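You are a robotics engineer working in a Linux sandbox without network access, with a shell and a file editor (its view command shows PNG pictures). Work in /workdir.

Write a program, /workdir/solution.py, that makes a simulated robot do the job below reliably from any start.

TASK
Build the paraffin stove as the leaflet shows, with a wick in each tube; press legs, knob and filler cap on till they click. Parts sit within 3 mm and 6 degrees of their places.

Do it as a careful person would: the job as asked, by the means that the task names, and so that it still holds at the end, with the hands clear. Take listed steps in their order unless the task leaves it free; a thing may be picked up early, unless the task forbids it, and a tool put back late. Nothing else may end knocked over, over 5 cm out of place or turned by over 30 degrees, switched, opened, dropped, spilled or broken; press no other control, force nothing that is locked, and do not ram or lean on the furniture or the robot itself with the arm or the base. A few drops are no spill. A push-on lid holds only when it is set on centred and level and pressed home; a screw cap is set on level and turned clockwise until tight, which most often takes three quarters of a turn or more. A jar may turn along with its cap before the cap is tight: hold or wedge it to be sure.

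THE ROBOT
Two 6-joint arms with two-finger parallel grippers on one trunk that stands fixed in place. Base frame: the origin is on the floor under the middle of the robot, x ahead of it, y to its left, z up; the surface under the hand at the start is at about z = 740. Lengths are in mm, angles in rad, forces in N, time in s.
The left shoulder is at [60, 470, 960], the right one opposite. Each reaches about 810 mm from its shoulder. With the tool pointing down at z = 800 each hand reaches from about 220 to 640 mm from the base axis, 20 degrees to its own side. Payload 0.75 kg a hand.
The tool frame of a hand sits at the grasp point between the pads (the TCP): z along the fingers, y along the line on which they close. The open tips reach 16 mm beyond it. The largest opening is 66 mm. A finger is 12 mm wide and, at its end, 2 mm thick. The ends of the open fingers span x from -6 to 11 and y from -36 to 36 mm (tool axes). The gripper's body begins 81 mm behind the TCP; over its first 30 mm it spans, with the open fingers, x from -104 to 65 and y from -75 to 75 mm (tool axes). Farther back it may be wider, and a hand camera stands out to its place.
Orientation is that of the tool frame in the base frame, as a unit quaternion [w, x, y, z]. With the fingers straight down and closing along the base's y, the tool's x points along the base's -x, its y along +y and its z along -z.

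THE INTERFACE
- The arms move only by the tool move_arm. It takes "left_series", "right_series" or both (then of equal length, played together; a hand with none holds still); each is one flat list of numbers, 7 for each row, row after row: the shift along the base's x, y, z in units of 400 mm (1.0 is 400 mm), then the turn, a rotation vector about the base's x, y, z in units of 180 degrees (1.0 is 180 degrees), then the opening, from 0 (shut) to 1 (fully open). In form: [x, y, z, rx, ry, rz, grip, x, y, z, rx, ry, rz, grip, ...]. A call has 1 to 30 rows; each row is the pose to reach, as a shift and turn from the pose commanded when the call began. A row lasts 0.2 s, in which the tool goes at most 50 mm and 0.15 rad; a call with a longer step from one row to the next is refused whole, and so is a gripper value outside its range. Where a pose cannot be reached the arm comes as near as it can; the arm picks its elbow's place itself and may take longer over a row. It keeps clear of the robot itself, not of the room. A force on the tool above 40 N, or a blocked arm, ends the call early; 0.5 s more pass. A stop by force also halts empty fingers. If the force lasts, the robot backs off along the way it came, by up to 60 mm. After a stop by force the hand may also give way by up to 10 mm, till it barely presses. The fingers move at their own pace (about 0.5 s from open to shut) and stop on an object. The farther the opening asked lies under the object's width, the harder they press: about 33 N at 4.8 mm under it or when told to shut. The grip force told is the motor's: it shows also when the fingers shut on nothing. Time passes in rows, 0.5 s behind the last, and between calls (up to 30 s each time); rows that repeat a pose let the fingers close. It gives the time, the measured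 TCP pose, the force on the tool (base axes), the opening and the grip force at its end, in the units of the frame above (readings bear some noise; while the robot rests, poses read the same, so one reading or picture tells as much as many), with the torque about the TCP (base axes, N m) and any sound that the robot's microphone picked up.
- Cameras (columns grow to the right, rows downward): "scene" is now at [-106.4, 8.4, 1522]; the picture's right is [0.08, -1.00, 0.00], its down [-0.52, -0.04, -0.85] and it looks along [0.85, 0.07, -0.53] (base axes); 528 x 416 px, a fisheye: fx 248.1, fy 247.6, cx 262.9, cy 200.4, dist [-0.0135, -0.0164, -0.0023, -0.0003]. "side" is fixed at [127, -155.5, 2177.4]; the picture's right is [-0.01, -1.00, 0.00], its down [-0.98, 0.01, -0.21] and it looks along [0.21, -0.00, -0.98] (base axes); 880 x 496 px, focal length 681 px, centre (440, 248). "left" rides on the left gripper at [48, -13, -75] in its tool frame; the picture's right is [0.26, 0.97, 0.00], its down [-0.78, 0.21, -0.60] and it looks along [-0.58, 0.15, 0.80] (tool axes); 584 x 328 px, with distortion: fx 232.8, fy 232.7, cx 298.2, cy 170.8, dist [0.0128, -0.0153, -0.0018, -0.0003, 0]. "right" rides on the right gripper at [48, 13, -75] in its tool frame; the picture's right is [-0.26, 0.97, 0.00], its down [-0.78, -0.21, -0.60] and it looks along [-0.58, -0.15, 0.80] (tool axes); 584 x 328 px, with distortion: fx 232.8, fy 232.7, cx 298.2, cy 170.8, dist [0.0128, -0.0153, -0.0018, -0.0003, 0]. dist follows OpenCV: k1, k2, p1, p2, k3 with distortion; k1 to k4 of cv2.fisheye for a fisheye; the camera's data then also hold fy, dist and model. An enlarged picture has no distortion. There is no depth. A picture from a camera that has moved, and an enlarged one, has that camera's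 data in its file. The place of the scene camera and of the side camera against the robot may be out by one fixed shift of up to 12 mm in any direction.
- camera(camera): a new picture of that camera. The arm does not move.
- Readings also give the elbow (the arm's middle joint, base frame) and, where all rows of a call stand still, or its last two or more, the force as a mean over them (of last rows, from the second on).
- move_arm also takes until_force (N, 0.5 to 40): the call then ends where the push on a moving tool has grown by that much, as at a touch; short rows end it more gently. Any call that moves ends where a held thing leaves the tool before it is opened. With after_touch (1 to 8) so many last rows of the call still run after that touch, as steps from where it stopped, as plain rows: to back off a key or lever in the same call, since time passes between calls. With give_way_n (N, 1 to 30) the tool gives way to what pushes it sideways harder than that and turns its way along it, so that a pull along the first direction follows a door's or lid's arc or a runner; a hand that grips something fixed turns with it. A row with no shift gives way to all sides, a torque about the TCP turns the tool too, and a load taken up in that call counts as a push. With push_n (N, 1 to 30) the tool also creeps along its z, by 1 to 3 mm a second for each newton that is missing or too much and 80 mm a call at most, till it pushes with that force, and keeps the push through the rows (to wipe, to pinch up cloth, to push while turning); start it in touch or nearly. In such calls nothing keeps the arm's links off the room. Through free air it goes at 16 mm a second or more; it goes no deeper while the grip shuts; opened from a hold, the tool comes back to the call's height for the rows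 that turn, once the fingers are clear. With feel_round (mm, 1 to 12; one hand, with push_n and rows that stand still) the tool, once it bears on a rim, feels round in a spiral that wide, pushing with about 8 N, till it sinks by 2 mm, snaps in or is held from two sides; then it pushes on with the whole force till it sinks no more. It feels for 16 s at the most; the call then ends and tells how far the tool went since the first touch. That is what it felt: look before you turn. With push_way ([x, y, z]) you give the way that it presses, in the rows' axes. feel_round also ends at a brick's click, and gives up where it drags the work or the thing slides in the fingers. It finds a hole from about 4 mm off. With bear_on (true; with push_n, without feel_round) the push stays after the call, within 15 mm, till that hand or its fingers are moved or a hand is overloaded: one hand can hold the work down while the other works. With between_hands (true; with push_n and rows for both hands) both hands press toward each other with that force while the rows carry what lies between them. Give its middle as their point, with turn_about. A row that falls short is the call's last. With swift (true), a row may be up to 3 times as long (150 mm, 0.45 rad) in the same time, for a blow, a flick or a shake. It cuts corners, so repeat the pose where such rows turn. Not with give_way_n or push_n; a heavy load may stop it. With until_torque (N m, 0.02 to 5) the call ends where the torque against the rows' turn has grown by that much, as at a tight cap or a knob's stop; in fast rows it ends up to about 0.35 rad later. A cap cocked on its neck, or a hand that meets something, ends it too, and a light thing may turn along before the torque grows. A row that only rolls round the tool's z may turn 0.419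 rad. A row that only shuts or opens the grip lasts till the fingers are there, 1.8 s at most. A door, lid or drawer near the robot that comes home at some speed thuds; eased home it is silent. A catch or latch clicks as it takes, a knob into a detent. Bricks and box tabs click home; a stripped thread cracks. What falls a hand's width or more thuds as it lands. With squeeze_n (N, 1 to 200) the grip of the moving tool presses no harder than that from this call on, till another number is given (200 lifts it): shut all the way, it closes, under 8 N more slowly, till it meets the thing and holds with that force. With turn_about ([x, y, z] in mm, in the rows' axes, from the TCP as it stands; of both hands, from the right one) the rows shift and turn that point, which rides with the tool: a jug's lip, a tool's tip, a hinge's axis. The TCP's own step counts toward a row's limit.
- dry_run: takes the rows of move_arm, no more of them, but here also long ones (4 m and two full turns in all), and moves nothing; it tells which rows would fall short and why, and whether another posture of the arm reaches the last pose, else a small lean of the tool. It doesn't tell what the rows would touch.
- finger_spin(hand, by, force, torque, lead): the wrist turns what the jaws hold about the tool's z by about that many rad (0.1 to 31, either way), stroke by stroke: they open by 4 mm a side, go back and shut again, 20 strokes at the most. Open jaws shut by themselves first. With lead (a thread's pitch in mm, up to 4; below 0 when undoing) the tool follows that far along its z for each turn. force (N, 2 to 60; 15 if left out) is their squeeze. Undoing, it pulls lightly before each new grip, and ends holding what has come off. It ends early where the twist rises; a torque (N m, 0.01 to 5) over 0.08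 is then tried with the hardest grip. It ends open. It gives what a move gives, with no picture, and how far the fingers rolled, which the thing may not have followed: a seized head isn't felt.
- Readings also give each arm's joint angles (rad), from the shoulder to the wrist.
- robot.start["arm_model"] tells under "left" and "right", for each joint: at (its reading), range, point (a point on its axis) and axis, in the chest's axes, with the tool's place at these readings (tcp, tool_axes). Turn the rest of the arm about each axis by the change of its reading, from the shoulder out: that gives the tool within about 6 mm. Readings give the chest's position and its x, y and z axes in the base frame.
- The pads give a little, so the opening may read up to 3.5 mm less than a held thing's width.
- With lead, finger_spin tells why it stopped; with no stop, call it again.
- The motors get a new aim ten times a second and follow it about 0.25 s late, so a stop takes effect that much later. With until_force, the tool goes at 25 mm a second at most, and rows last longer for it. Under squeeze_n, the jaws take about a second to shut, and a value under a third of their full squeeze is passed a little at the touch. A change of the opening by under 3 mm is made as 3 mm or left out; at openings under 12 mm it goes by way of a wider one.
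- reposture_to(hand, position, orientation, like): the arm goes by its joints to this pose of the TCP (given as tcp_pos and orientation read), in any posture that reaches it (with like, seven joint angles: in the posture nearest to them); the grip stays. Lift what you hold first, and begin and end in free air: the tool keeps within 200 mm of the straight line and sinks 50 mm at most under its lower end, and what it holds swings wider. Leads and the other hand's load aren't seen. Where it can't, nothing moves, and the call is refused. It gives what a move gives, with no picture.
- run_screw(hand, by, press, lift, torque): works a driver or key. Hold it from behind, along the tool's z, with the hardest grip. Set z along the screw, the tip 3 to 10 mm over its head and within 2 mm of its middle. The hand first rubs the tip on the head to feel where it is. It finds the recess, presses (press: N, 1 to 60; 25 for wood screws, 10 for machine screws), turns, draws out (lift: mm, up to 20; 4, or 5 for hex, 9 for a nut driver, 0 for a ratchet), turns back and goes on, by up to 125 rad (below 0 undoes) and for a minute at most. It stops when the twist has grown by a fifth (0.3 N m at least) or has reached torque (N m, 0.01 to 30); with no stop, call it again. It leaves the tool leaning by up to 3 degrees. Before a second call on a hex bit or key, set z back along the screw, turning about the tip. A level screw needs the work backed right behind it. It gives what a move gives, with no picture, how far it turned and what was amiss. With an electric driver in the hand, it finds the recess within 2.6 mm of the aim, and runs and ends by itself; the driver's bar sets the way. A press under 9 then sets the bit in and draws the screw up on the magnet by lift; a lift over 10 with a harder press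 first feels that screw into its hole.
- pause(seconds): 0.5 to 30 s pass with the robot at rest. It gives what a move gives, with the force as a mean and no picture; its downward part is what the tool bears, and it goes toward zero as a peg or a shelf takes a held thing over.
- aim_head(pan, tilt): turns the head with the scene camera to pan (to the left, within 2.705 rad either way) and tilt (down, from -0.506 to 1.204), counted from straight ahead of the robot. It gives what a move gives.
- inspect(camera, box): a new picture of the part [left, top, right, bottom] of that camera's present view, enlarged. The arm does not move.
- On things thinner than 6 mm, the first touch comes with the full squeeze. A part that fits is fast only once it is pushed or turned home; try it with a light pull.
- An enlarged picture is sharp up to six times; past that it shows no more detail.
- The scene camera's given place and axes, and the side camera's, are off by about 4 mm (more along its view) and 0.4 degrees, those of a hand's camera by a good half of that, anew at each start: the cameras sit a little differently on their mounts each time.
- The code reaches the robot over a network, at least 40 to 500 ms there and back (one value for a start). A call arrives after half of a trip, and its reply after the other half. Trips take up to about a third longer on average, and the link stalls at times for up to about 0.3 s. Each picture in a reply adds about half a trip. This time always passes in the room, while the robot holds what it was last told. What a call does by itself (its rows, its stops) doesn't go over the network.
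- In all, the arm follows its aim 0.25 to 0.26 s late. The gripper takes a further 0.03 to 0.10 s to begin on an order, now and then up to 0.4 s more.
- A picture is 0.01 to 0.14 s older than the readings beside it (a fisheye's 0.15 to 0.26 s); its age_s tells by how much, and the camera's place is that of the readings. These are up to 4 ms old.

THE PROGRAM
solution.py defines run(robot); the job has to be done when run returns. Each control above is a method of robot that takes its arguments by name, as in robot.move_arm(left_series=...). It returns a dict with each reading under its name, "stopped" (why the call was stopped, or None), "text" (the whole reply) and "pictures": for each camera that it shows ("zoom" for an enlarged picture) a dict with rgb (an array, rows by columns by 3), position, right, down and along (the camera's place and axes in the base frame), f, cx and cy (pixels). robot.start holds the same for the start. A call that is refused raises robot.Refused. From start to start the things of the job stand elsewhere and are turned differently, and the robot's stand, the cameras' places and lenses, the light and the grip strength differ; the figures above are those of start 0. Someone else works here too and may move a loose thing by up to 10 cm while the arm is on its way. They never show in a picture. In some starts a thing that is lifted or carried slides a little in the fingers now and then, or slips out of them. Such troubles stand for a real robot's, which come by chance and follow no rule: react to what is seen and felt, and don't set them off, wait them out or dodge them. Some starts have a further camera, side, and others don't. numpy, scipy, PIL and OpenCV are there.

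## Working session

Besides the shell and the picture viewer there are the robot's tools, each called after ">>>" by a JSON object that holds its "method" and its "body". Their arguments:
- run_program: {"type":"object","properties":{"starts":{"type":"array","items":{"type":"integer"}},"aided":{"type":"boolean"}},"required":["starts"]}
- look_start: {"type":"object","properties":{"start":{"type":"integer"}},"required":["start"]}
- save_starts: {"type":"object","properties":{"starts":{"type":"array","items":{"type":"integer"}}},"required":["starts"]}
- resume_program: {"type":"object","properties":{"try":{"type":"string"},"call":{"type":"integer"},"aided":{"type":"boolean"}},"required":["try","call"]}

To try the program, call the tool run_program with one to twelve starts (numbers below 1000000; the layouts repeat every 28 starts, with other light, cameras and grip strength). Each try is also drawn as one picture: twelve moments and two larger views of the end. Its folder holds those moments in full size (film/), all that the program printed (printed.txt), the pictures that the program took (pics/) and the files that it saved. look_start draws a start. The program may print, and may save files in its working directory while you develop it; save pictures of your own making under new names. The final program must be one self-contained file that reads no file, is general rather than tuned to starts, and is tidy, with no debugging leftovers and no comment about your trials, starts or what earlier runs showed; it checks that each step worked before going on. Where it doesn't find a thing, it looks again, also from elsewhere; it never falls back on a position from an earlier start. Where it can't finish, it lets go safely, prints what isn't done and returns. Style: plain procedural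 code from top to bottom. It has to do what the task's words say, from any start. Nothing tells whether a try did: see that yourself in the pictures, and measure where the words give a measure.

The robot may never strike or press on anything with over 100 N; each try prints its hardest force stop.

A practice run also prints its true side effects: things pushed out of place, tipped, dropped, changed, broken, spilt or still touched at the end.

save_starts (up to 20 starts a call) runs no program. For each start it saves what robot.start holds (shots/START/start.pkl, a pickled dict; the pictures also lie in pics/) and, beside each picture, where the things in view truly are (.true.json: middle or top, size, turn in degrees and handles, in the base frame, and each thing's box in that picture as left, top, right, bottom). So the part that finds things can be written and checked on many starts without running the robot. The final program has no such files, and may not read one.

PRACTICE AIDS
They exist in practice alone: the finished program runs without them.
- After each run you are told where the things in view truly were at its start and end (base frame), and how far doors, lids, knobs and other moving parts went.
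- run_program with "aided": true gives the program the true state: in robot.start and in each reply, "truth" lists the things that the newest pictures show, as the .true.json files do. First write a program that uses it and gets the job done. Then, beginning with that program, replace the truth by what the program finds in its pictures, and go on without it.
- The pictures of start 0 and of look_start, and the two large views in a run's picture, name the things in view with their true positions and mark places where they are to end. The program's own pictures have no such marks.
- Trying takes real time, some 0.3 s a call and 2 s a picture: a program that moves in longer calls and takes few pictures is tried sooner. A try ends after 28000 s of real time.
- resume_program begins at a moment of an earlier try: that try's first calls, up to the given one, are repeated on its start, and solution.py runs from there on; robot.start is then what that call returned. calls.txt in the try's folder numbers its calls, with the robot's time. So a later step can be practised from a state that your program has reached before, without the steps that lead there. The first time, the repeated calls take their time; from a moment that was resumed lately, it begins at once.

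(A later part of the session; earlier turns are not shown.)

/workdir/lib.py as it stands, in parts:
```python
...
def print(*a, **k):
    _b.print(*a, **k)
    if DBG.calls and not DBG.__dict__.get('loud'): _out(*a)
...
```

>>> {"method": "run_program", "body": {"starts": [130,131,132,133,134,135,136,137,138,139,140,141]}}

```text
start 130: the program ran to its end; ended at 1429 s after 758 calls; force stops 0; side effects: none; picture: runs/035_start130/film.png
truly, at the start (base frame, mm): stove tank middle [542.0, 41.0, 819.0], turned -91.0 degrees; glass fibre wick middle [385.0, 379.0, 793.0], turned -91.0 degrees; glass fibre wick middle [385.0, 343.0, 793.0], turned -91.0 degrees; glass fibre wick middle [384.0, 307.0, 793.0], turned -91.0 degrees; glass fibre wick middle [383.0, 271.0, 793.0], turned -91.0 degrees; glass fibre wick middle [430.0, 378.0, 793.0], turned -91.0 degrees; glass fibre wick middle [430.0, 342.0, 793.0], turned -91.0 degrees; glass fibre wick middle [429.0, 306.0, 793.0], turned -91.0 degrees; glass fibre wick middle [428.0, 270.0, 793.0], turned -91.0 degrees; inner sleeve middle [508.0, -165.0, 794.0], turned 173.0 degrees; outer sleeve middle [385.0, -287.0, 797.0], turned 1.0 degrees; wind shield middle [645.0, -199.0, 798.0], turned -94.0 degrees; flame spreader middle [382.0, -156.0, 766.0], turned -91.0 degrees; pot stand middle [574.0, 296.0, 775.0], turned -91.0 degrees; stove leg middle [383.0, 219.0, 840.0], turned -91.0 degrees; stove leg middle [382.0, 179.0, 840.0], turned -91.0 degrees
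truly, at the end (base frame, mm): stove tank middle [543.0, 42.0, 819.0], turned -92.0 degrees; glass fibre wick middle [582.0, 27.0, 855.0], turned -73.0 degrees; glass fibre wick middle [561.0, 78.0, 855.0], turned -88.0 degrees; glass fibre wick middle [530.0, 7.0, 855.0], turned -46.0 degrees; glass fibre wick middle [510.0, 29.0, 855.0], turned -108.0 degrees; glass fibre wick middle [581.0, 57.0, 855.0], turned -84.0 degrees; glass fibre wick middle [559.0, 6.0, 855.0], turned -66.0 degrees; glass fibre wick middle [533.0, 79.0, 855.0], turned -98.0 degrees; glass fibre wick middle [511.0, 58.0, 855.0], turned -37.0 degrees; inner sleeve middle [546.0, 43.0, 920.0], turned -140.0 degrees; outer sleeve middle [547.0, 42.0, 923.0], turned 134.0 degrees; wind shield middle [545.0, 42.0, 924.0], turned -80.0 degrees; flame spreader middle [547.0, 44.0, 969.0], turned -121.0 degrees; pot stand middle [547.0, 43.0, 991.0], turned -92.0 degrees; stove leg middle [634.0, 40.0, 903.0], turned -54.0 degrees; stove leg middle [504.0, 120.0, 903.0], turned -81.0 degrees
trying again: the wind shield lies otherwise than it seemed
trying again: the wind shield has slipped out of the fingers
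the stove is built

start 131: the program ran to its end; ended at 1094 s after 659 calls; force stops 0; side effects: none; picture: runs/035_start131/film.png
truly, at the start (base frame, mm): stove tank middle [480.0, 45.0, 819.0], turned -89.0 degrees; glass fibre wick middle [310.0, 376.0, 793.0], turned -89.0 degrees; glass fibre wick middle [311.0, 340.0, 793.0], turned -89.0 degrees; glass fibre wick middle [312.0, 304.0, 793.0], turned -89.0 degrees; glass fibre wick middle [312.0, 268.0, 793.0], turned -89.0 degrees; glass fibre wick middle [355.0, 377.0, 793.0], turned -89.0 degrees; glass fibre wick middle [356.0, 341.0, 793.0], turned -89.0 degrees; glass fibre wick middle [357.0, 305.0, 793.0], turned -89.0 degrees; glass fibre wick middle [357.0, 269.0, 793.0], turned -89.0 degrees; inner sleeve middle [417.0, -132.0, 794.0], turned -89.0 degrees; outer sleeve middle [410.0, -232.0, 797.0], turned 6.0 degrees; wind shield middle [609.0, -245.0, 798.0], turned -159.0 degrees; flame spreader middle [292.0, -175.0, 766.0], turned 177.0 degrees; pot stand middle [502.0, 301.0, 775.0], turned -89.0 degrees; stove leg middle [314.0, 216.0, 840.0], turned -89.0 degrees; stove leg middle [315.0, 176.0, 840.0], turned -89.0 degrees
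truly, at the end (base frame, mm): stove tank middle [480.0, 45.0, 819.0], turned -89.0 degrees; glass fibre wick middle [518.0, 32.0, 855.0], turned -116.0 degrees; glass fibre wick middle [496.0, 82.0, 855.0], turned -96.0 degrees; glass fibre wick middle [467.0, 81.0, 855.0], turned -83.0 degrees; glass fibre wick middle [448.0, 30.0, 855.0], turned -96.0 degrees; glass fibre wick middle [518.0, 61.0, 855.0], turned -99.0 degrees; glass fibre wick middle [498.0, 10.0, 855.0], turned -75.0 degrees; glass fibre wick middle [469.0, 10.0, 855.0], turned -94.0 degrees; glass fibre wick middle [447.0, 59.0, 855.0], turned -51.0 degrees; inner sleeve middle [483.0, 45.0, 920.0], turned -74.0 degrees; outer sleeve middle [483.0, 46.0, 923.0], turned -12.0 degrees; wind shield middle [483.0, 46.0, 924.0], turned -108.0 degrees; flame spreader middle [483.0, 44.0, 969.0], turned -154.0 degrees; pot stand middle [482.0, 46.0, 991.0], turned -88.0 degrees; stove leg middle [571.0, 48.0, 903.0], turned -99.0 degrees; stove leg middle [437.0, 120.0, 903.0], turned -65.0 degrees
the stove is built

start 132: the program ran to its end; ended at 1053 s after 755 calls; force stops 0; side effects: none; picture: runs/035_start132/film.png
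truly, at the start (base frame, mm): stove tank middle [530.0, -20.0, 819.0], turned -90.0 degrees; glass fibre wick middle [368.0, 315.0, 793.0], turned -90.0 degrees; glass fibre wick middle [368.0, 279.0, 793.0], turned -90.0 degrees; glass fibre wick middle [368.0, 243.0, 793.0], turned -90.0 degrees; glass fibre wick middle [368.0, 207.0, 793.0], turned -90.0 degrees; glass fibre wick middle [413.0, 315.0, 793.0], turned -90.0 degrees; glass fibre wick middle [413.0, 279.0, 793.0], turned -90.0 degrees; glass fibre wick middle [413.0, 243.0, 793.0], turned -90.0 degrees; glass fibre wick middle [413.0, 207.0, 793.0], turned -90.0 degrees; inner sleeve middle [331.0, 0.0, 794.0], turned 8.0 degrees; outer sleeve middle [476.0, -427.0, 793.0], turned 15.0 degrees; wind shield middle [657.0, -268.0, 798.0], turned -22.0 degrees; flame spreader middle [391.0, -222.0, 766.0], turned 0.0 degrees; pot stand middle [558.0, 235.0, 775.0], turned -90.0 degrees; stove leg middle [368.0, 155.0, 840.0], turned -90.0 degrees; stove leg middle [368.0, 115.0, 840.0], turned -90.0 degrees
truly, at the end (base frame, mm): stove tank middle [530.0, -20.0, 819.0], turned -90.0 degrees; glass fibre wick middle [569.0, -35.0, 855.0], turned -71.0 degrees; glass fibre wick middle [547.0, 15.0, 855.0], turned -71.0 degrees; glass fibre wick middle [518.0, 15.0, 855.0], turned -74.0 degrees; glass fibre wick middle [498.0, -6.0, 855.0], turned -47.0 degrees; glass fibre wick middle [569.0, -5.0, 855.0], turned -65.0 degrees; glass fibre wick middle [549.0, -56.0, 855.0], turned -61.0 degrees; glass fibre wick middle [519.0, -56.0, 855.0], turned -59.0 degrees; glass fibre wick middle [497.0, -36.0, 855.0], turned -55.0 degrees; inner sleeve middle [534.0, -20.0, 920.0], turned -21.0 degrees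; outer sleeve middle [533.0, -21.0, 923.0], turned 11.0 degrees; wind shield middle [533.0, -21.0, 924.0], turned -11.0 degrees; flame spreader middle [534.0, -19.0, 969.0], turned -29.0 degrees; pot stand middle [532.0, -20.0, 991.0], turned -90.0 degrees; stove leg middle [489.0, 56.0, 903.0], turned -75.0 degrees; stove leg middle [489.0, -97.0, 903.0], turned -104.0 degrees
trying again: the knob is no longer where it was
trying again: there is no place for the knob
the stove is built

start 133: the program ran to its end; ended at 992 s after 713 calls; force stops 0; side effects: none; picture: runs/035_start133/film.png
truly, at the start (base frame, mm): stove tank middle [489.0, 35.0, 819.0], turned -90.0 degrees; glass fibre wick middle [327.0, 370.0, 793.0], turned -90.0 degrees; glass fibre wick middle [327.0, 334.0, 793.0], turned -90.0 degrees; glass fibre wick middle [327.0, 298.0, 793.0], turned -90.0 degrees; glass fibre wick middle [327.0, 262.0, 793.0], turned -90.0 degrees; glass fibre wick middle [372.0, 370.0, 793.0], turned -90.0 degrees; glass fibre wick middle [372.0, 334.0, 793.0], turned -90.0 degrees; glass fibre wick middle [372.0, 298.0, 793.0], turned -90.0 degrees; glass fibre wick middle [372.0, 262.0, 793.0], turned -90.0 degrees; inner sleeve middle [406.0, -156.0, 794.0], turned 158.0 degrees; outer sleeve middle [381.0, -314.0, 797.0], turned -173.0 degrees; wind shield middle [605.0, -206.0, 798.0], turned -148.0 degrees; flame spreader middle [278.0, -157.0, 763.0], turned -49.0 degrees; pot stand middle [517.0, 290.0, 775.0], turned -90.0 degrees; stove leg middle [327.0, 210.0, 840.0], turned -90.0 degrees; stove leg middle [327.0, 170.0, 840.0], turned -90.0 degrees
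truly, at the end (base frame, mm): stove tank middle [489.0, 35.0, 819.0], turned -90.0 degrees; glass fibre wick middle [527.0, 21.0, 855.0], turned -123.0 degrees; glass fibre wick middle [506.0, 71.0, 855.0], turned -98.0 degrees; glass fibre wick middle [478.0, 72.0, 855.0], turned -90.0 degrees; glass fibre wick middle [456.0, 21.0, 855.0], turned -97.0 degrees; glass fibre wick middle [528.0, 50.0, 855.0], turned -96.0 degrees; glass fibre wick middle [508.0, 0.0, 855.0], turned -78.0 degrees; glass fibre wick middle [478.0, 0.0, 855.0], turned -89.0 degrees; glass fibre wick middle [456.0, 50.0, 855.0], turned -43.0 degrees; inner sleeve middle [492.0, 36.0, 920.0], turned 113.0 degrees; outer sleeve middle [493.0, 36.0, 923.0], turned -105.0 degrees; wind shield middle [492.0, 36.0, 924.0], turned -112.0 degrees; flame spreader middle [493.0, 36.0, 969.0], turned -2.0 degrees; pot stand middle [492.0, 36.0, 991.0], turned -90.0 degrees; stove leg middle [580.0, 35.0, 903.0], turned -102.0 degrees; stove leg middle [448.0, 112.0, 903.0], turned -66.0 degrees
trying again: the knob lies otherwise than it seemed
the stove is built

start 134: the program ran to its end; ended at 348 s after 243 calls; force stops 0; side effects: none; picture: runs/035_start134/film.png
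truly, at the start (base frame, mm): stove tank middle [490.0, -99.0, 819.0], turned -90.0 degrees; glass fibre wick middle [325.0, 234.0, 793.0], turned -90.0 degrees; glass fibre wick middle [326.0, 198.0, 793.0], turned -90.0 degrees; glass fibre wick middle [326.0, 162.0, 793.0], turned -90.0 degrees; glass fibre wick middle [326.0, 126.0, 793.0], turned -90.0 degrees; glass fibre wick middle [370.0, 235.0, 793.0], turned -90.0 degrees; glass fibre wick middle [371.0, 199.0, 793.0], turned -90.0 degrees; glass fibre wick middle [371.0, 163.0, 793.0], turned -90.0 degrees; glass fibre wick middle [371.0, 127.0, 793.0], turned -90.0 degrees; inner sleeve middle [424.0, -275.0, 794.0], turned -90.0 degrees; outer sleeve middle [399.0, -507.0, 793.0], turned 135.0 degrees; wind shield middle [559.0, -364.0, 798.0], turned -175.0 degrees; flame spreader middle [334.0, -301.0, 766.0], turned -90.0 degrees; pot stand middle [516.0, 156.0, 775.0], turned -90.0 degrees; stove leg middle [326.0, 74.0, 840.0], turned -90.0 degrees; stove leg middle [327.0, 34.0, 840.0], turned -90.0 degrees
truly, at the end (base frame, mm): stove tank middle [433.0, -77.0, 819.0], turned -90.0 degrees; glass fibre wick middle [325.0, 235.0, 793.0], turned -90.0 degrees; glass fibre wick middle [325.0, 199.0, 793.0], turned -90.0 degrees; glass fibre wick middle [326.0, 163.0, 793.0], turned -90.0 degrees; glass fibre wick middle [326.0, 127.0, 793.0], turned -90.0 degrees; glass fibre wick middle [370.0, 235.0, 793.0], turned -90.0 degrees; glass fibre wick middle [370.0, 199.0, 793.0], turned -90.0 degrees; glass fibre wick middle [371.0, 163.0, 793.0], turned -90.0 degrees; glass fibre wick middle [371.0, 127.0, 793.0], turned -90.0 degrees; inner sleeve middle [424.0, -275.0, 794.0], turned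 -90.0 degrees; outer sleeve middle [399.0, -507.0, 793.0], turned 136.0 degrees; wind shield middle [559.0, -364.0, 798.0], turned -175.0 degrees; flame spreader middle [334.0, -300.0, 766.0], turned -90.0 degrees; pot stand middle [516.0, 156.0, 775.0], turned -90.0 degrees; stove leg middle [326.0, 75.0, 840.0], turned -90.0 degrees; stove leg middle [327.0, 35.0, 840.0], turned -90.0 degrees
trying again: the filler cap is no longer where it was
trying again: the stove is no longer where it was
trying again: the filler cap cannot be made out in the fingers
trying again: the filler cap lies otherwise than it seemed
trying again: the filler cap cannot be gripped where it is
trying again: the filler cap cannot be gripped where it is
trying again: the filler cap cannot be gripped where it is
trying again: the filler cap cannot be gripped where it is
trying again: the filler cap cannot be gripped where it is
trying again: the filler cap cannot be gripped where it is
trying again: the filler cap cannot be gripped where it is
stopped: the filler cap could not be fitted; not fitted: filler cap, knob, wick, wick, wick, wick, wick, wick, wick, wick, inner sleeve, outer sleeve, wind shield, flame spreader, leg, leg, leg, pot stand

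start 135: the program ran to its end; ended at 1242 s after 682 calls; force stops 0; side effects: none; picture: runs/035_start135/film.png
truly, at the start (base frame, mm): stove tank middle [480.0, 28.0, 819.0], turned -92.0 degrees; glass fibre wick middle [330.0, 369.0, 793.0], turned -92.0 degrees; glass fibre wick middle [329.0, 333.0, 793.0], turned -92.0 degrees; glass fibre wick middle [328.0, 297.0, 793.0], turned -92.0 degrees; glass fibre wick middle [326.0, 261.0, 793.0], turned -92.0 degrees; glass fibre wick middle [375.0, 367.0, 793.0], turned -92.0 degrees; glass fibre wick middle [374.0, 331.0, 793.0], turned -92.0 degrees; glass fibre wick middle [373.0, 295.0, 793.0], turned -92.0 degrees; glass fibre wick middle [371.0, 259.0, 793.0], turned -92.0 degrees; inner sleeve middle [406.0, -144.0, 794.0], turned -92.0 degrees; outer sleeve middle [395.0, -337.0, 797.0], turned 180.0 degrees; wind shield middle [606.0, -214.0, 798.0], turned 108.0 degrees; flame spreader middle [315.0, -166.0, 766.0], turned -92.0 degrees; pot stand middle [517.0, 282.0, 775.0], turned -92.0 degrees; stove leg middle [324.0, 209.0, 840.0], turned -92.0 degrees; stove leg middle [323.0, 169.0, 840.0], turned -92.0 degrees
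truly, at the end (base frame, mm): stove tank middle [480.0, 28.0, 819.0], turned -92.0 degrees; glass fibre wick middle [518.0, 13.0, 855.0], turned -118.0 degrees; glass fibre wick middle [496.0, -8.0, 855.0], turned -80.0 degrees; glass fibre wick middle [466.0, -7.0, 855.0], turned -90.0 degrees; glass fibre wick middle [446.0, 14.0, 855.0], turned -99.0 degrees; glass fibre wick middle [519.0, 42.0, 855.0], turned -95.0 degrees; glass fibre wick middle [498.0, 64.0, 855.0], turned -99.0 degrees; glass fibre wick middle [469.0, 65.0, 855.0], turned -89.0 degrees; glass fibre wick middle [447.0, 45.0, 855.0], turned -44.0 degrees; inner sleeve middle [483.0, 28.0, 920.0], turned -76.0 degrees; outer sleeve middle [484.0, 29.0, 923.0], turned 173.0 degrees; wind shield middle [483.0, 29.0, 924.0], turned 118.0 degrees; flame spreader middle [483.0, 29.0, 969.0], turned -135.0 degrees; pot stand middle [482.0, 29.0, 991.0], turned -92.0 degrees; stove leg middle [571.0, 25.0, 903.0], turned -115.0 degrees; stove leg middle [442.0, 106.0, 903.0], turned -75.0 degrees
the stove is built

start 136: the program ran to its end; ended at 981 s after 690 calls; force stops 0; side effects: none; picture: runs/035_start136/film.png
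truly, at the start (base frame, mm): stove tank middle [528.0, -2.0, 819.0], turned -92.0 degrees; glass fibre wick middle [377.0, 338.0, 793.0], turned -92.0 degrees; glass fibre wick middle [376.0, 302.0, 793.0], turned -92.0 degrees; glass fibre wick middle [375.0, 266.0, 793.0], turned -92.0 degrees; glass fibre wick middle [373.0, 230.0, 793.0], turned -92.0 degrees; glass fibre wick middle [422.0, 336.0, 793.0], turned -92.0 degrees; glass fibre wick middle [421.0, 300.0, 793.0], turned -92.0 degrees; glass fibre wick middle [420.0, 264.0, 793.0], turned -92.0 degrees; glass fibre wick middle [418.0, 228.0, 793.0], turned -92.0 degrees; inner sleeve middle [456.0, -175.0, 794.0], turned -92.0 degrees; outer sleeve middle [432.0, -304.0, 797.0], turned -92.0 degrees; wind shield middle [619.0, -260.0, 798.0], turned -81.0 degrees; flame spreader middle [324.0, -127.0, 766.0], turned 127.0 degrees; pot stand middle [564.0, 252.0, 775.0], turned -92.0 degrees; stove leg middle [372.0, 178.0, 840.0], turned -92.0 degrees; stove leg middle [371.0, 138.0, 840.0], turned -92.0 degrees
truly, at the end (base frame, mm): stove tank middle [529.0, -2.0, 819.0], turned -91.0 degrees; glass fibre wick middle [568.0, -17.0, 855.0], turned -52.0 degrees; glass fibre wick middle [545.0, -38.0, 855.0], turned -67.0 degrees; glass fibre wick middle [517.0, 34.0, 855.0], turned -74.0 degrees; glass fibre wick middle [496.0, -16.0, 855.0], turned -43.0 degrees; glass fibre wick middle [568.0, 13.0, 855.0], turned -71.0 degrees; glass fibre wick middle [547.0, 33.0, 855.0], turned -84.0 degrees; glass fibre wick middle [516.0, -36.0, 855.0], turned -54.0 degrees; glass fibre wick middle [497.0, 13.0, 855.0], turned -53.0 degrees; inner sleeve middle [532.0, -2.0, 920.0], turned -62.0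 degrees; outer sleeve middle [532.0, -2.0, 923.0], turned -111.0 degrees; wind shield middle [533.0, -2.0, 924.0], turned -86.0 degrees; flame spreader middle [532.0, -2.0, 969.0], turned 16.0 degrees; pot stand middle [532.0, -2.0, 991.0], turned -91.0 degrees; stove leg middle [490.0, 75.0, 903.0], turned -86.0 degrees; stove leg middle [486.0, -77.0, 903.0], turned -107.0 degrees
trying again: the flame spreader has slipped out of the fingers
the stove is built

start 137: the program ran to its end; ended at 1037 s after 776 calls; force stops 0; side effects: none; picture: runs/035_start137/film.png
truly, at the start (base frame, mm): stove tank middle [494.0, -71.0, 819.0], turned -91.0 degrees; glass fibre wick middle [336.0, 266.0, 793.0], turned -91.0 degrees; glass fibre wick middle [335.0, 230.0, 793.0], turned -91.0 degrees; glass fibre wick middle [335.0, 194.0, 793.0], turned -91.0 degrees; glass fibre wick middle [335.0, 158.0, 793.0], turned -91.0 degrees; glass fibre wick middle [381.0, 265.0, 793.0], turned -91.0 degrees; glass fibre wick middle [380.0, 229.0, 793.0], turned -91.0 degrees; glass fibre wick middle [380.0, 193.0, 793.0], turned -91.0 degrees; glass fibre wick middle [380.0, 157.0, 793.0], turned -91.0 degrees; inner sleeve middle [464.0, -272.0, 794.0], turned 150.0 degrees; outer sleeve middle [374.0, -424.0, 797.0], turned -125.0 degrees; wind shield middle [619.0, -358.0, 798.0], turned -114.0 degrees; flame spreader middle [335.0, -269.0, 766.0], turned -91.0 degrees; pot stand middle [525.0, 184.0, 775.0], turned -91.0 degrees; stove leg middle [334.0, 106.0, 840.0], turned -91.0 degrees; stove leg middle [334.0, 66.0, 840.0], turned -91.0 degrees
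truly, at the end (base frame, mm): stove tank middle [494.0, -70.0, 819.0], turned -90.0 degrees; glass fibre wick middle [512.0, -106.0, 855.0], turned -49.0 degrees; glass fibre wick middle [482.0, -107.0, 855.0], turned -87.0 degrees; glass fibre wick middle [461.0, -85.0, 855.0], turned -71.0 degrees; glass fibre wick middle [533.0, -85.0, 855.0], turned -118.0 degrees; glass fibre wick middle [533.0, -56.0, 855.0], turned -68.0 degrees; glass fibre wick middle [512.0, -35.0, 855.0], turned -73.0 degrees; glass fibre wick middle [483.0, -34.0, 855.0], turned -65.0 degrees; glass fibre wick middle [462.0, -55.0, 855.0], turned -43.0 degrees; inner sleeve middle [498.0, -71.0, 920.0], turned 180.0 degrees; outer sleeve middle [498.0, -70.0, 923.0], turned -63.0 degrees; wind shield middle [497.0, -70.0, 924.0], turned -83.0 degrees; flame spreader middle [498.0, -72.0, 969.0], turned -121.0 degrees; pot stand middle [496.0, -70.0, 991.0], turned -90.0 degrees; stove leg middle [454.0, 6.0, 903.0], turned -59.0 degrees; stove leg middle [453.0, -146.0, 903.0], turned -123.0 degrees
trying again: the outer sleeve does not go home
the stove is built

start 138: the program ran to its end; ended at 964 s after 726 calls; force stops 0; side effects: none; picture: runs/035_start138/film.png
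truly, at the start (base frame, mm): stove tank middle [530.0, -20.0, 819.0], turned -90.0 degrees; glass fibre wick middle [368.0, 315.0, 793.0], turned -90.0 degrees; glass fibre wick middle [368.0, 279.0, 793.0], turned -90.0 degrees; glass fibre wick middle [368.0, 243.0, 793.0], turned -90.0 degrees; glass fibre wick middle [368.0, 207.0, 793.0], turned -90.0 degrees; glass fibre wick middle [413.0, 315.0, 793.0], turned -90.0 degrees; glass fibre wick middle [413.0, 279.0, 793.0], turned -90.0 degrees; glass fibre wick middle [413.0, 243.0, 793.0], turned -90.0 degrees; glass fibre wick middle [413.0, 207.0, 793.0], turned -90.0 degrees; inner sleeve middle [463.0, -195.0, 794.0], turned -90.0 degrees; outer sleeve middle [361.0, -398.0, 794.0], turned 89.0 degrees; wind shield middle [653.0, -285.0, 798.0], turned 128.0 degrees; flame spreader middle [319.0, -279.0, 763.0], turned -94.0 degrees; pot stand middle [558.0, 235.0, 775.0], turned -90.0 degrees; stove leg middle [368.0, 155.0, 840.0], turned -90.0 degrees; stove leg middle [368.0, 115.0, 840.0], turned -90.0 degrees
truly, at the end (base frame, mm): stove tank middle [531.0, -20.0, 819.0], turned -90.0 degrees; glass fibre wick middle [569.0, -35.0, 855.0], turned -76.0 degrees; glass fibre wick middle [548.0, 16.0, 855.0], turned -74.0 degrees; glass fibre wick middle [519.0, 16.0, 855.0], turned -80.0 degrees; glass fibre wick middle [497.0, -5.0, 855.0], turned -114.0 degrees; glass fibre wick middle [569.0, -6.0, 855.0], turned -72.0 degrees; glass fibre wick middle [548.0, -55.0, 855.0], turned -62.0 degrees; glass fibre wick middle [519.0, -56.0, 855.0], turned -55.0 degrees; glass fibre wick middle [498.0, -34.0, 855.0], turned -44.0 degrees; inner sleeve middle [534.0, -20.0, 920.0], turned -107.0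 degrees; outer sleeve middle [535.0, -20.0, 923.0], turned 178.0 degrees; wind shield middle [534.0, -19.0, 924.0], turned 137.0 degrees; flame spreader middle [536.0, -19.0, 969.0], turned 163.0 degrees; pot stand middle [534.0, -20.0, 991.0], turned -89.0 degrees; stove leg middle [489.0, 56.0, 903.0], turned -73.0 degrees; stove leg middle [490.0, -96.0, 903.0], turned -98.0 degrees
trying again: the knob is no longer where it was
the stove is built

start 139: the program ran to its end; ended at 493 s after 337 calls; force stops 0; side effects: none; picture: runs/035_start139/film.png
truly, at the start (base frame, mm): stove tank middle [486.0, 44.0, 819.0], turned -91.0 degrees; glass fibre wick middle [332.0, 383.0, 793.0], turned -91.0 degrees; glass fibre wick middle [331.0, 347.0, 793.0], turned -91.0 degrees; glass fibre wick middle [330.0, 311.0, 793.0], turned -91.0 degrees; glass fibre wick middle [329.0, 275.0, 793.0], turned -91.0 degrees; glass fibre wick middle [377.0, 382.0, 793.0], turned -91.0 degrees; glass fibre wick middle [376.0, 346.0, 793.0], turned -91.0 degrees; glass fibre wick middle [375.0, 310.0, 793.0], turned -91.0 degrees; glass fibre wick middle [374.0, 274.0, 793.0], turned -91.0 degrees; inner sleeve middle [415.0, -129.0, 794.0], turned -91.0 degrees; outer sleeve middle [383.0, -317.0, 797.0], turned -176.0 degrees; wind shield middle [600.0, -212.0, 798.0], turned -61.0 degrees; flame spreader middle [325.0, -152.0, 766.0], turned -91.0 degrees; pot stand middle [520.0, 299.0, 775.0], turned -91.0 degrees; stove leg middle [328.0, 223.0, 840.0], turned -91.0 degrees; stove leg middle [327.0, 183.0, 840.0], turned -91.0 degrees
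truly, at the end (base frame, mm): stove tank middle [432.0, 68.0, 819.0], turned -91.0 degrees; glass fibre wick middle [332.0, 383.0, 793.0], turned -91.0 degrees; glass fibre wick middle [331.0, 347.0, 793.0], turned -91.0 degrees; glass fibre wick middle [330.0, 311.0, 793.0], turned -91.0 degrees; glass fibre wick middle [329.0, 275.0, 793.0], turned -91.0 degrees; glass fibre wick middle [377.0, 382.0, 793.0], turned -91.0 degrees; glass fibre wick middle [376.0, 346.0, 793.0], turned -91.0 degrees; glass fibre wick middle [375.0, 310.0, 793.0], turned -91.0 degrees; glass fibre wick middle [374.0, 274.0, 793.0], turned -91.0 degrees; inner sleeve middle [415.0, -129.0, 794.0], turned -91.0 degrees; outer sleeve middle [383.0, -317.0, 797.0], turned -176.0 degrees; wind shield middle [600.0, -212.0, 798.0], turned -61.0 degrees; flame spreader middle [325.0, -152.0, 766.0], turned -91.0 degrees; pot stand middle [520.0, 299.0, 775.0], turned -91.0 degrees; stove leg middle [328.0, 223.0, 840.0], turned -91.0 degrees; stove leg middle [327.0, 183.0, 840.0], turned -91.0 degrees
trying again: the filler cap is no longer where it was
trying again: the filler cap is no longer where it was
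trying again: the filler cap is no longer where it was
trying again: the filler cap is no longer where it was
trying again: the filler cap is no longer where it was
trying again: the filler cap is no longer where it was
trying again: the filler cap is no longer where it was
trying again: the filler cap is no longer where it was
trying again: the filler cap is no longer where it was
trying again: the filler cap is no longer where it was
trying again: the filler cap is no longer where it was
trying again: the filler cap is no longer where it was
stopped: the filler cap could not be fitted; not fitted: filler cap, knob, wick, wick, wick, wick, wick, wick, wick, wick, inner sleeve, outer sleeve, wind shield, flame spreader, leg, leg, leg, pot stand

start 140: the program ran to its end; ended at 1503 s after 872 calls; force stops 0; side effects: st top on the floor; picture: runs/035_start140/film.png
truly, at the start (base frame, mm): stove tank middle [482.0, -171.0, 819.0], turned -90.0 degrees; glass fibre wick middle [320.0, 164.0, 793.0], turned -90.0 degrees; glass fibre wick middle [320.0, 128.0, 793.0], turned -90.0 degrees; glass fibre wick middle [320.0, 92.0, 793.0], turned -90.0 degrees; glass fibre wick middle [320.0, 56.0, 793.0], turned -90.0 degrees; glass fibre wick middle [365.0, 164.0, 793.0], turned -90.0 degrees; glass fibre wick middle [365.0, 128.0, 793.0], turned -90.0 degrees; glass fibre wick middle [365.0, 92.0, 793.0], turned -90.0 degrees; glass fibre wick middle [365.0, 56.0, 793.0], turned -90.0 degrees; inner sleeve middle [415.0, -346.0, 794.0], turned -90.0 degrees; outer sleeve middle [398.0, -492.0, 797.0], turned 93.0 degrees; wind shield middle [579.0, -466.0, 798.0], turned 98.0 degrees; flame spreader middle [325.0, -371.0, 766.0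], turned -90.0 degrees; pot stand middle [510.0, 84.0, 775.0], turned -90.0 degrees; stove leg middle [320.0, 4.0, 840.0], turned -90.0 degrees; stove leg middle [320.0, -36.0, 840.0], turned -90.0 degrees
truly, at the end (base frame, mm): stove tank middle [482.0, -171.0, 819.0], turned -90.0 degrees; glass fibre wick middle [470.0, -135.0, 855.0], turned -168.0 degrees; glass fibre wick middle [500.0, -207.0, 855.0], turned -160.0 degrees; glass fibre wick middle [521.0, -156.0, 855.0], turned -101.0 degrees; glass fibre wick middle [520.0, -186.0, 855.0], turned -119.0 degrees; glass fibre wick middle [449.0, -185.0, 855.0], turned -143.0 degrees; glass fibre wick middle [471.0, -206.0, 855.0], turned -133.0 degrees; glass fibre wick middle [450.0, -156.0, 855.0], turned -113.0 degrees; glass fibre wick middle [500.0, -135.0, 855.0], turned -107.0 degrees; inner sleeve middle [486.0, -171.0, 920.0], turned -75.0 degrees; outer sleeve middle [487.0, -171.0, 923.0], turned 123.0 degrees; wind shield middle [486.0, -171.0, 924.0], turned 127.0 degrees; flame spreader middle [487.0, -172.0, 969.0], turned -60.0 degrees; pot stand middle [857.0, 1388.0, 11.0], turned -144.0 degrees; stove leg middle [441.0, -247.0, 903.0], turned -123.0 degrees; stove leg middle [441.0, -95.0, 903.0], turned -97.0 degrees
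trying again: the leg has slipped out of the fingers
trying again: the pot stand cannot be made out in the other hand
trying again: the pot stand cannot be made out in the other hand
trying again: the pot stand cannot be made out in the other hand
trying again: the pot stand cannot be made out in the other hand
trying again: the pot stand cannot be made out in the other hand
trying again: the pot stand cannot be made out in the other hand
trying again: the pot stand has slipped out of the fingers
trying again: the pot stand was not found
trying again: the pot stand is no longer where it was
trying again: the pot stand is no longer where it was
trying again: the pot stand is no longer where it was
trying again: the pot stand is no longer where it was
stopped: the pot stand could not be fitted; not fitted: pot stand

start 141: the program ran to its end; ended at 1013 s after 654 calls; force stops 0; side effects: none; picture: runs/035_start141/film.png
truly, at the start (base frame, mm): stove tank middle [532.0, 6.0, 819.0], turned -91.0 degrees; glass fibre wick middle [376.0, 344.0, 793.0], turned -91.0 degrees; glass fibre wick middle [375.0, 308.0, 793.0], turned -91.0 degrees; glass fibre wick middle [375.0, 272.0, 793.0], turned -91.0 degrees; glass fibre wick middle [374.0, 236.0, 793.0], turned -91.0 degrees; glass fibre wick middle [421.0, 343.0, 793.0], turned -91.0 degrees; glass fibre wick middle [420.0, 307.0, 793.0], turned -91.0 degrees; glass fibre wick middle [420.0, 271.0, 793.0], turned -91.0 degrees; glass fibre wick middle [419.0, 235.0, 793.0], turned -91.0 degrees; inner sleeve middle [462.0, -168.0, 794.0], turned -91.0 degrees; outer sleeve middle [449.0, -334.0, 797.0], turned 7.0 degrees; wind shield middle [662.0, -252.0, 798.0], turned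 -28.0 degrees; flame spreader middle [372.0, -191.0, 766.0], turned -91.0 degrees; pot stand middle [565.0, 260.0, 775.0], turned -91.0 degrees; stove leg middle [373.0, 184.0, 840.0], turned -91.0 degrees; stove leg middle [373.0, 144.0, 840.0], turned -91.0 degrees
truly, at the end (base frame, mm): stove tank middle [532.0, 7.0, 819.0], turned -91.0 degrees; glass fibre wick middle [570.0, -8.0, 855.0], turned -58.0 degrees; glass fibre wick middle [549.0, -30.0, 855.0], turned -67.0 degrees; glass fibre wick middle [520.0, 43.0, 855.0], turned -85.0 degrees; glass fibre wick middle [500.0, -7.0, 855.0], turned -48.0 degrees; glass fibre wick middle [571.0, 21.0, 855.0], turned -77.0 degrees; glass fibre wick middle [550.0, 42.0, 855.0], turned -80.0 degrees; glass fibre wick middle [520.0, -29.0, 855.0], turned -54.0 degrees; glass fibre wick middle [500.0, 22.0, 855.0], turned -55.0 degrees; inner sleeve middle [535.0, 7.0, 920.0], turned -136.0 degrees; outer sleeve middle [536.0, 6.0, 923.0], turned 70.0 degrees; wind shield middle [534.0, 5.0, 924.0], turned -30.0 degrees; flame spreader middle [535.0, 7.0, 969.0], turned -120.0 degrees; pot stand middle [534.0, 6.0, 991.0], turned 149.0 degrees; stove leg middle [493.0, 84.0, 903.0], turned -81.0 degrees; stove leg middle [490.0, -69.0, 903.0], turned -106.0 degrees
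the stove is built
```

```bash
cd /workdir; python3 - <<'E'
import cv2,numpy as np,glob,json
def sheet(s,lo,hi,name,n=12):
    fs=[f for f in sorted(glob.glob(f'runs/035_start{s}/pics/*_zoom.json')) if lo<=int(f.split('/')[-1].split('_')[0])<=hi]
    out=[];prev=None
    for f in fs:
        d=json.load(open(f)); scene=d['position'][0]<0; k=int(f.split('/')[-1].split('_')[0])
        out.append((k,scene,f))
    print(s,' '.join(f"{k}{'s' if sc else ''}" for k,sc,f in out))
sheet(134,0,999,'a'); sheet(139,0,200,'b'); sheet(140,720,860,'c')
E
cat src/e_calib.py | sed -n 1,80p | grep -n "def \|Trouble"
```

```text
134 8s 9s 10s 11s 12s 13s 14s 15s 20 26 33 40 46 52 59 64 68 74 79 85 90 95 99 105 112 117 120s 124 129 132s 133s 134s 135s 136s 137s 140 144 147 149 156s 162s 163s 164s 165s 166s 167s 168s 169s 170s 179 183 188 193 194s 208 214 219 223 227 232 237 242 246 250 255 259 263 268 272
139 8s 9s 10s 11s 12s 13s 14s 15s 19 24 30 35 42 47 52 57 62 68 73 79 85 93 99 103 109 113 116s 122 131 137s 138s 139s 140s 141s 142s 147 151 157 162s 163s 164s 165s 166s 167s 172 177 181s 182s 183s 184s 185s 186s 192 196 199s 200s
140 725 727 731s 743 745s 755 757s 766 768s 778 780s 789 791s 800 802s 808s 809s 810s 811s 812s 813s 817 821 825 827 830 835 837 839 842 846 850 852 856s 857s 858s 859s 860s
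8:def find_mount(arm, pic):
18:def adjust():
23:    def misses(x):
43:def note_view(pic, seen):
50:def calibrate(arm):
77:        raise Trouble(f'the {arm.side} arm could not be calibrated')
```

```bash
cd /workdir; ls; wc -l src/*.py; ls runs | tail -15
```

```text
D.pkl
Vs.pkl
Vs2.pkl
Vs3.pkl
ba.py
ba2.py
ba3.py
ba4.py
ba5.py
build.sh
cam.py
d1.txt
d2.txt
dev
dry.py
dry1.txt
dry2.py
dry2.txt
dry3.py
e1.py
e2.py
e3.py
e4.py
e5.py
ed.py
fit0.py
fv.py
gl.py
kin.py
lib.py
lp.sh
lq.sh
o1.txt
o2.txt
pics
pv.py
runs
shots
sol_clean_032.py
sol_clean_035.py
solution.py
src
src_030
src_031
src_032
src_035
src_bak_025
src_old_ctx5
start0
t1.py
t10.py
t11.py
t12.py
t13.py
t14.py
t15.py
t16.py
t17.py
t18.py
t19.py
t2.py
t20.py
t21.py
t22.py
t23.py
t24.py
t3.py
t30.py
t31.py
t32.py
t33.py
t34.py
t35.py
t36.py
t37.py
t38.py
t39.py
t4.py
t40.py
t41.py
t42.py
t43.py
t44.py
t45.py
t5.py
t50.py
t51.py
t52.py
t53.py
t54.py
t55.py
t6.py
t60.py
t61.py
t62.py
t7.py
t8.py
t9.py
t_fing.py
t_fing2.py
t_fing3.py
t_mont.py
t_read.py
t_read2.py
t_stats.py
t_surv.py
t_view.py
unused.py
   154 src/a_core.py
   190 src/b_shapes.py
   265 src/c_vision.py
   345 src/d_motion.py
    89 src/dbg.py
    80 src/e_calib.py
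   335 src/f_find.py
   256 src/g_plan.py
   411 src/h_work.py
   165 src/i_main.py
  2290 total
034_start119
034_start120
034_start121
035_start130
035_start131
035_start132
035_start133
035_start134
035_start135
035_start136
035_start137
035_start138
035_start139
035_start140
035_start141
```

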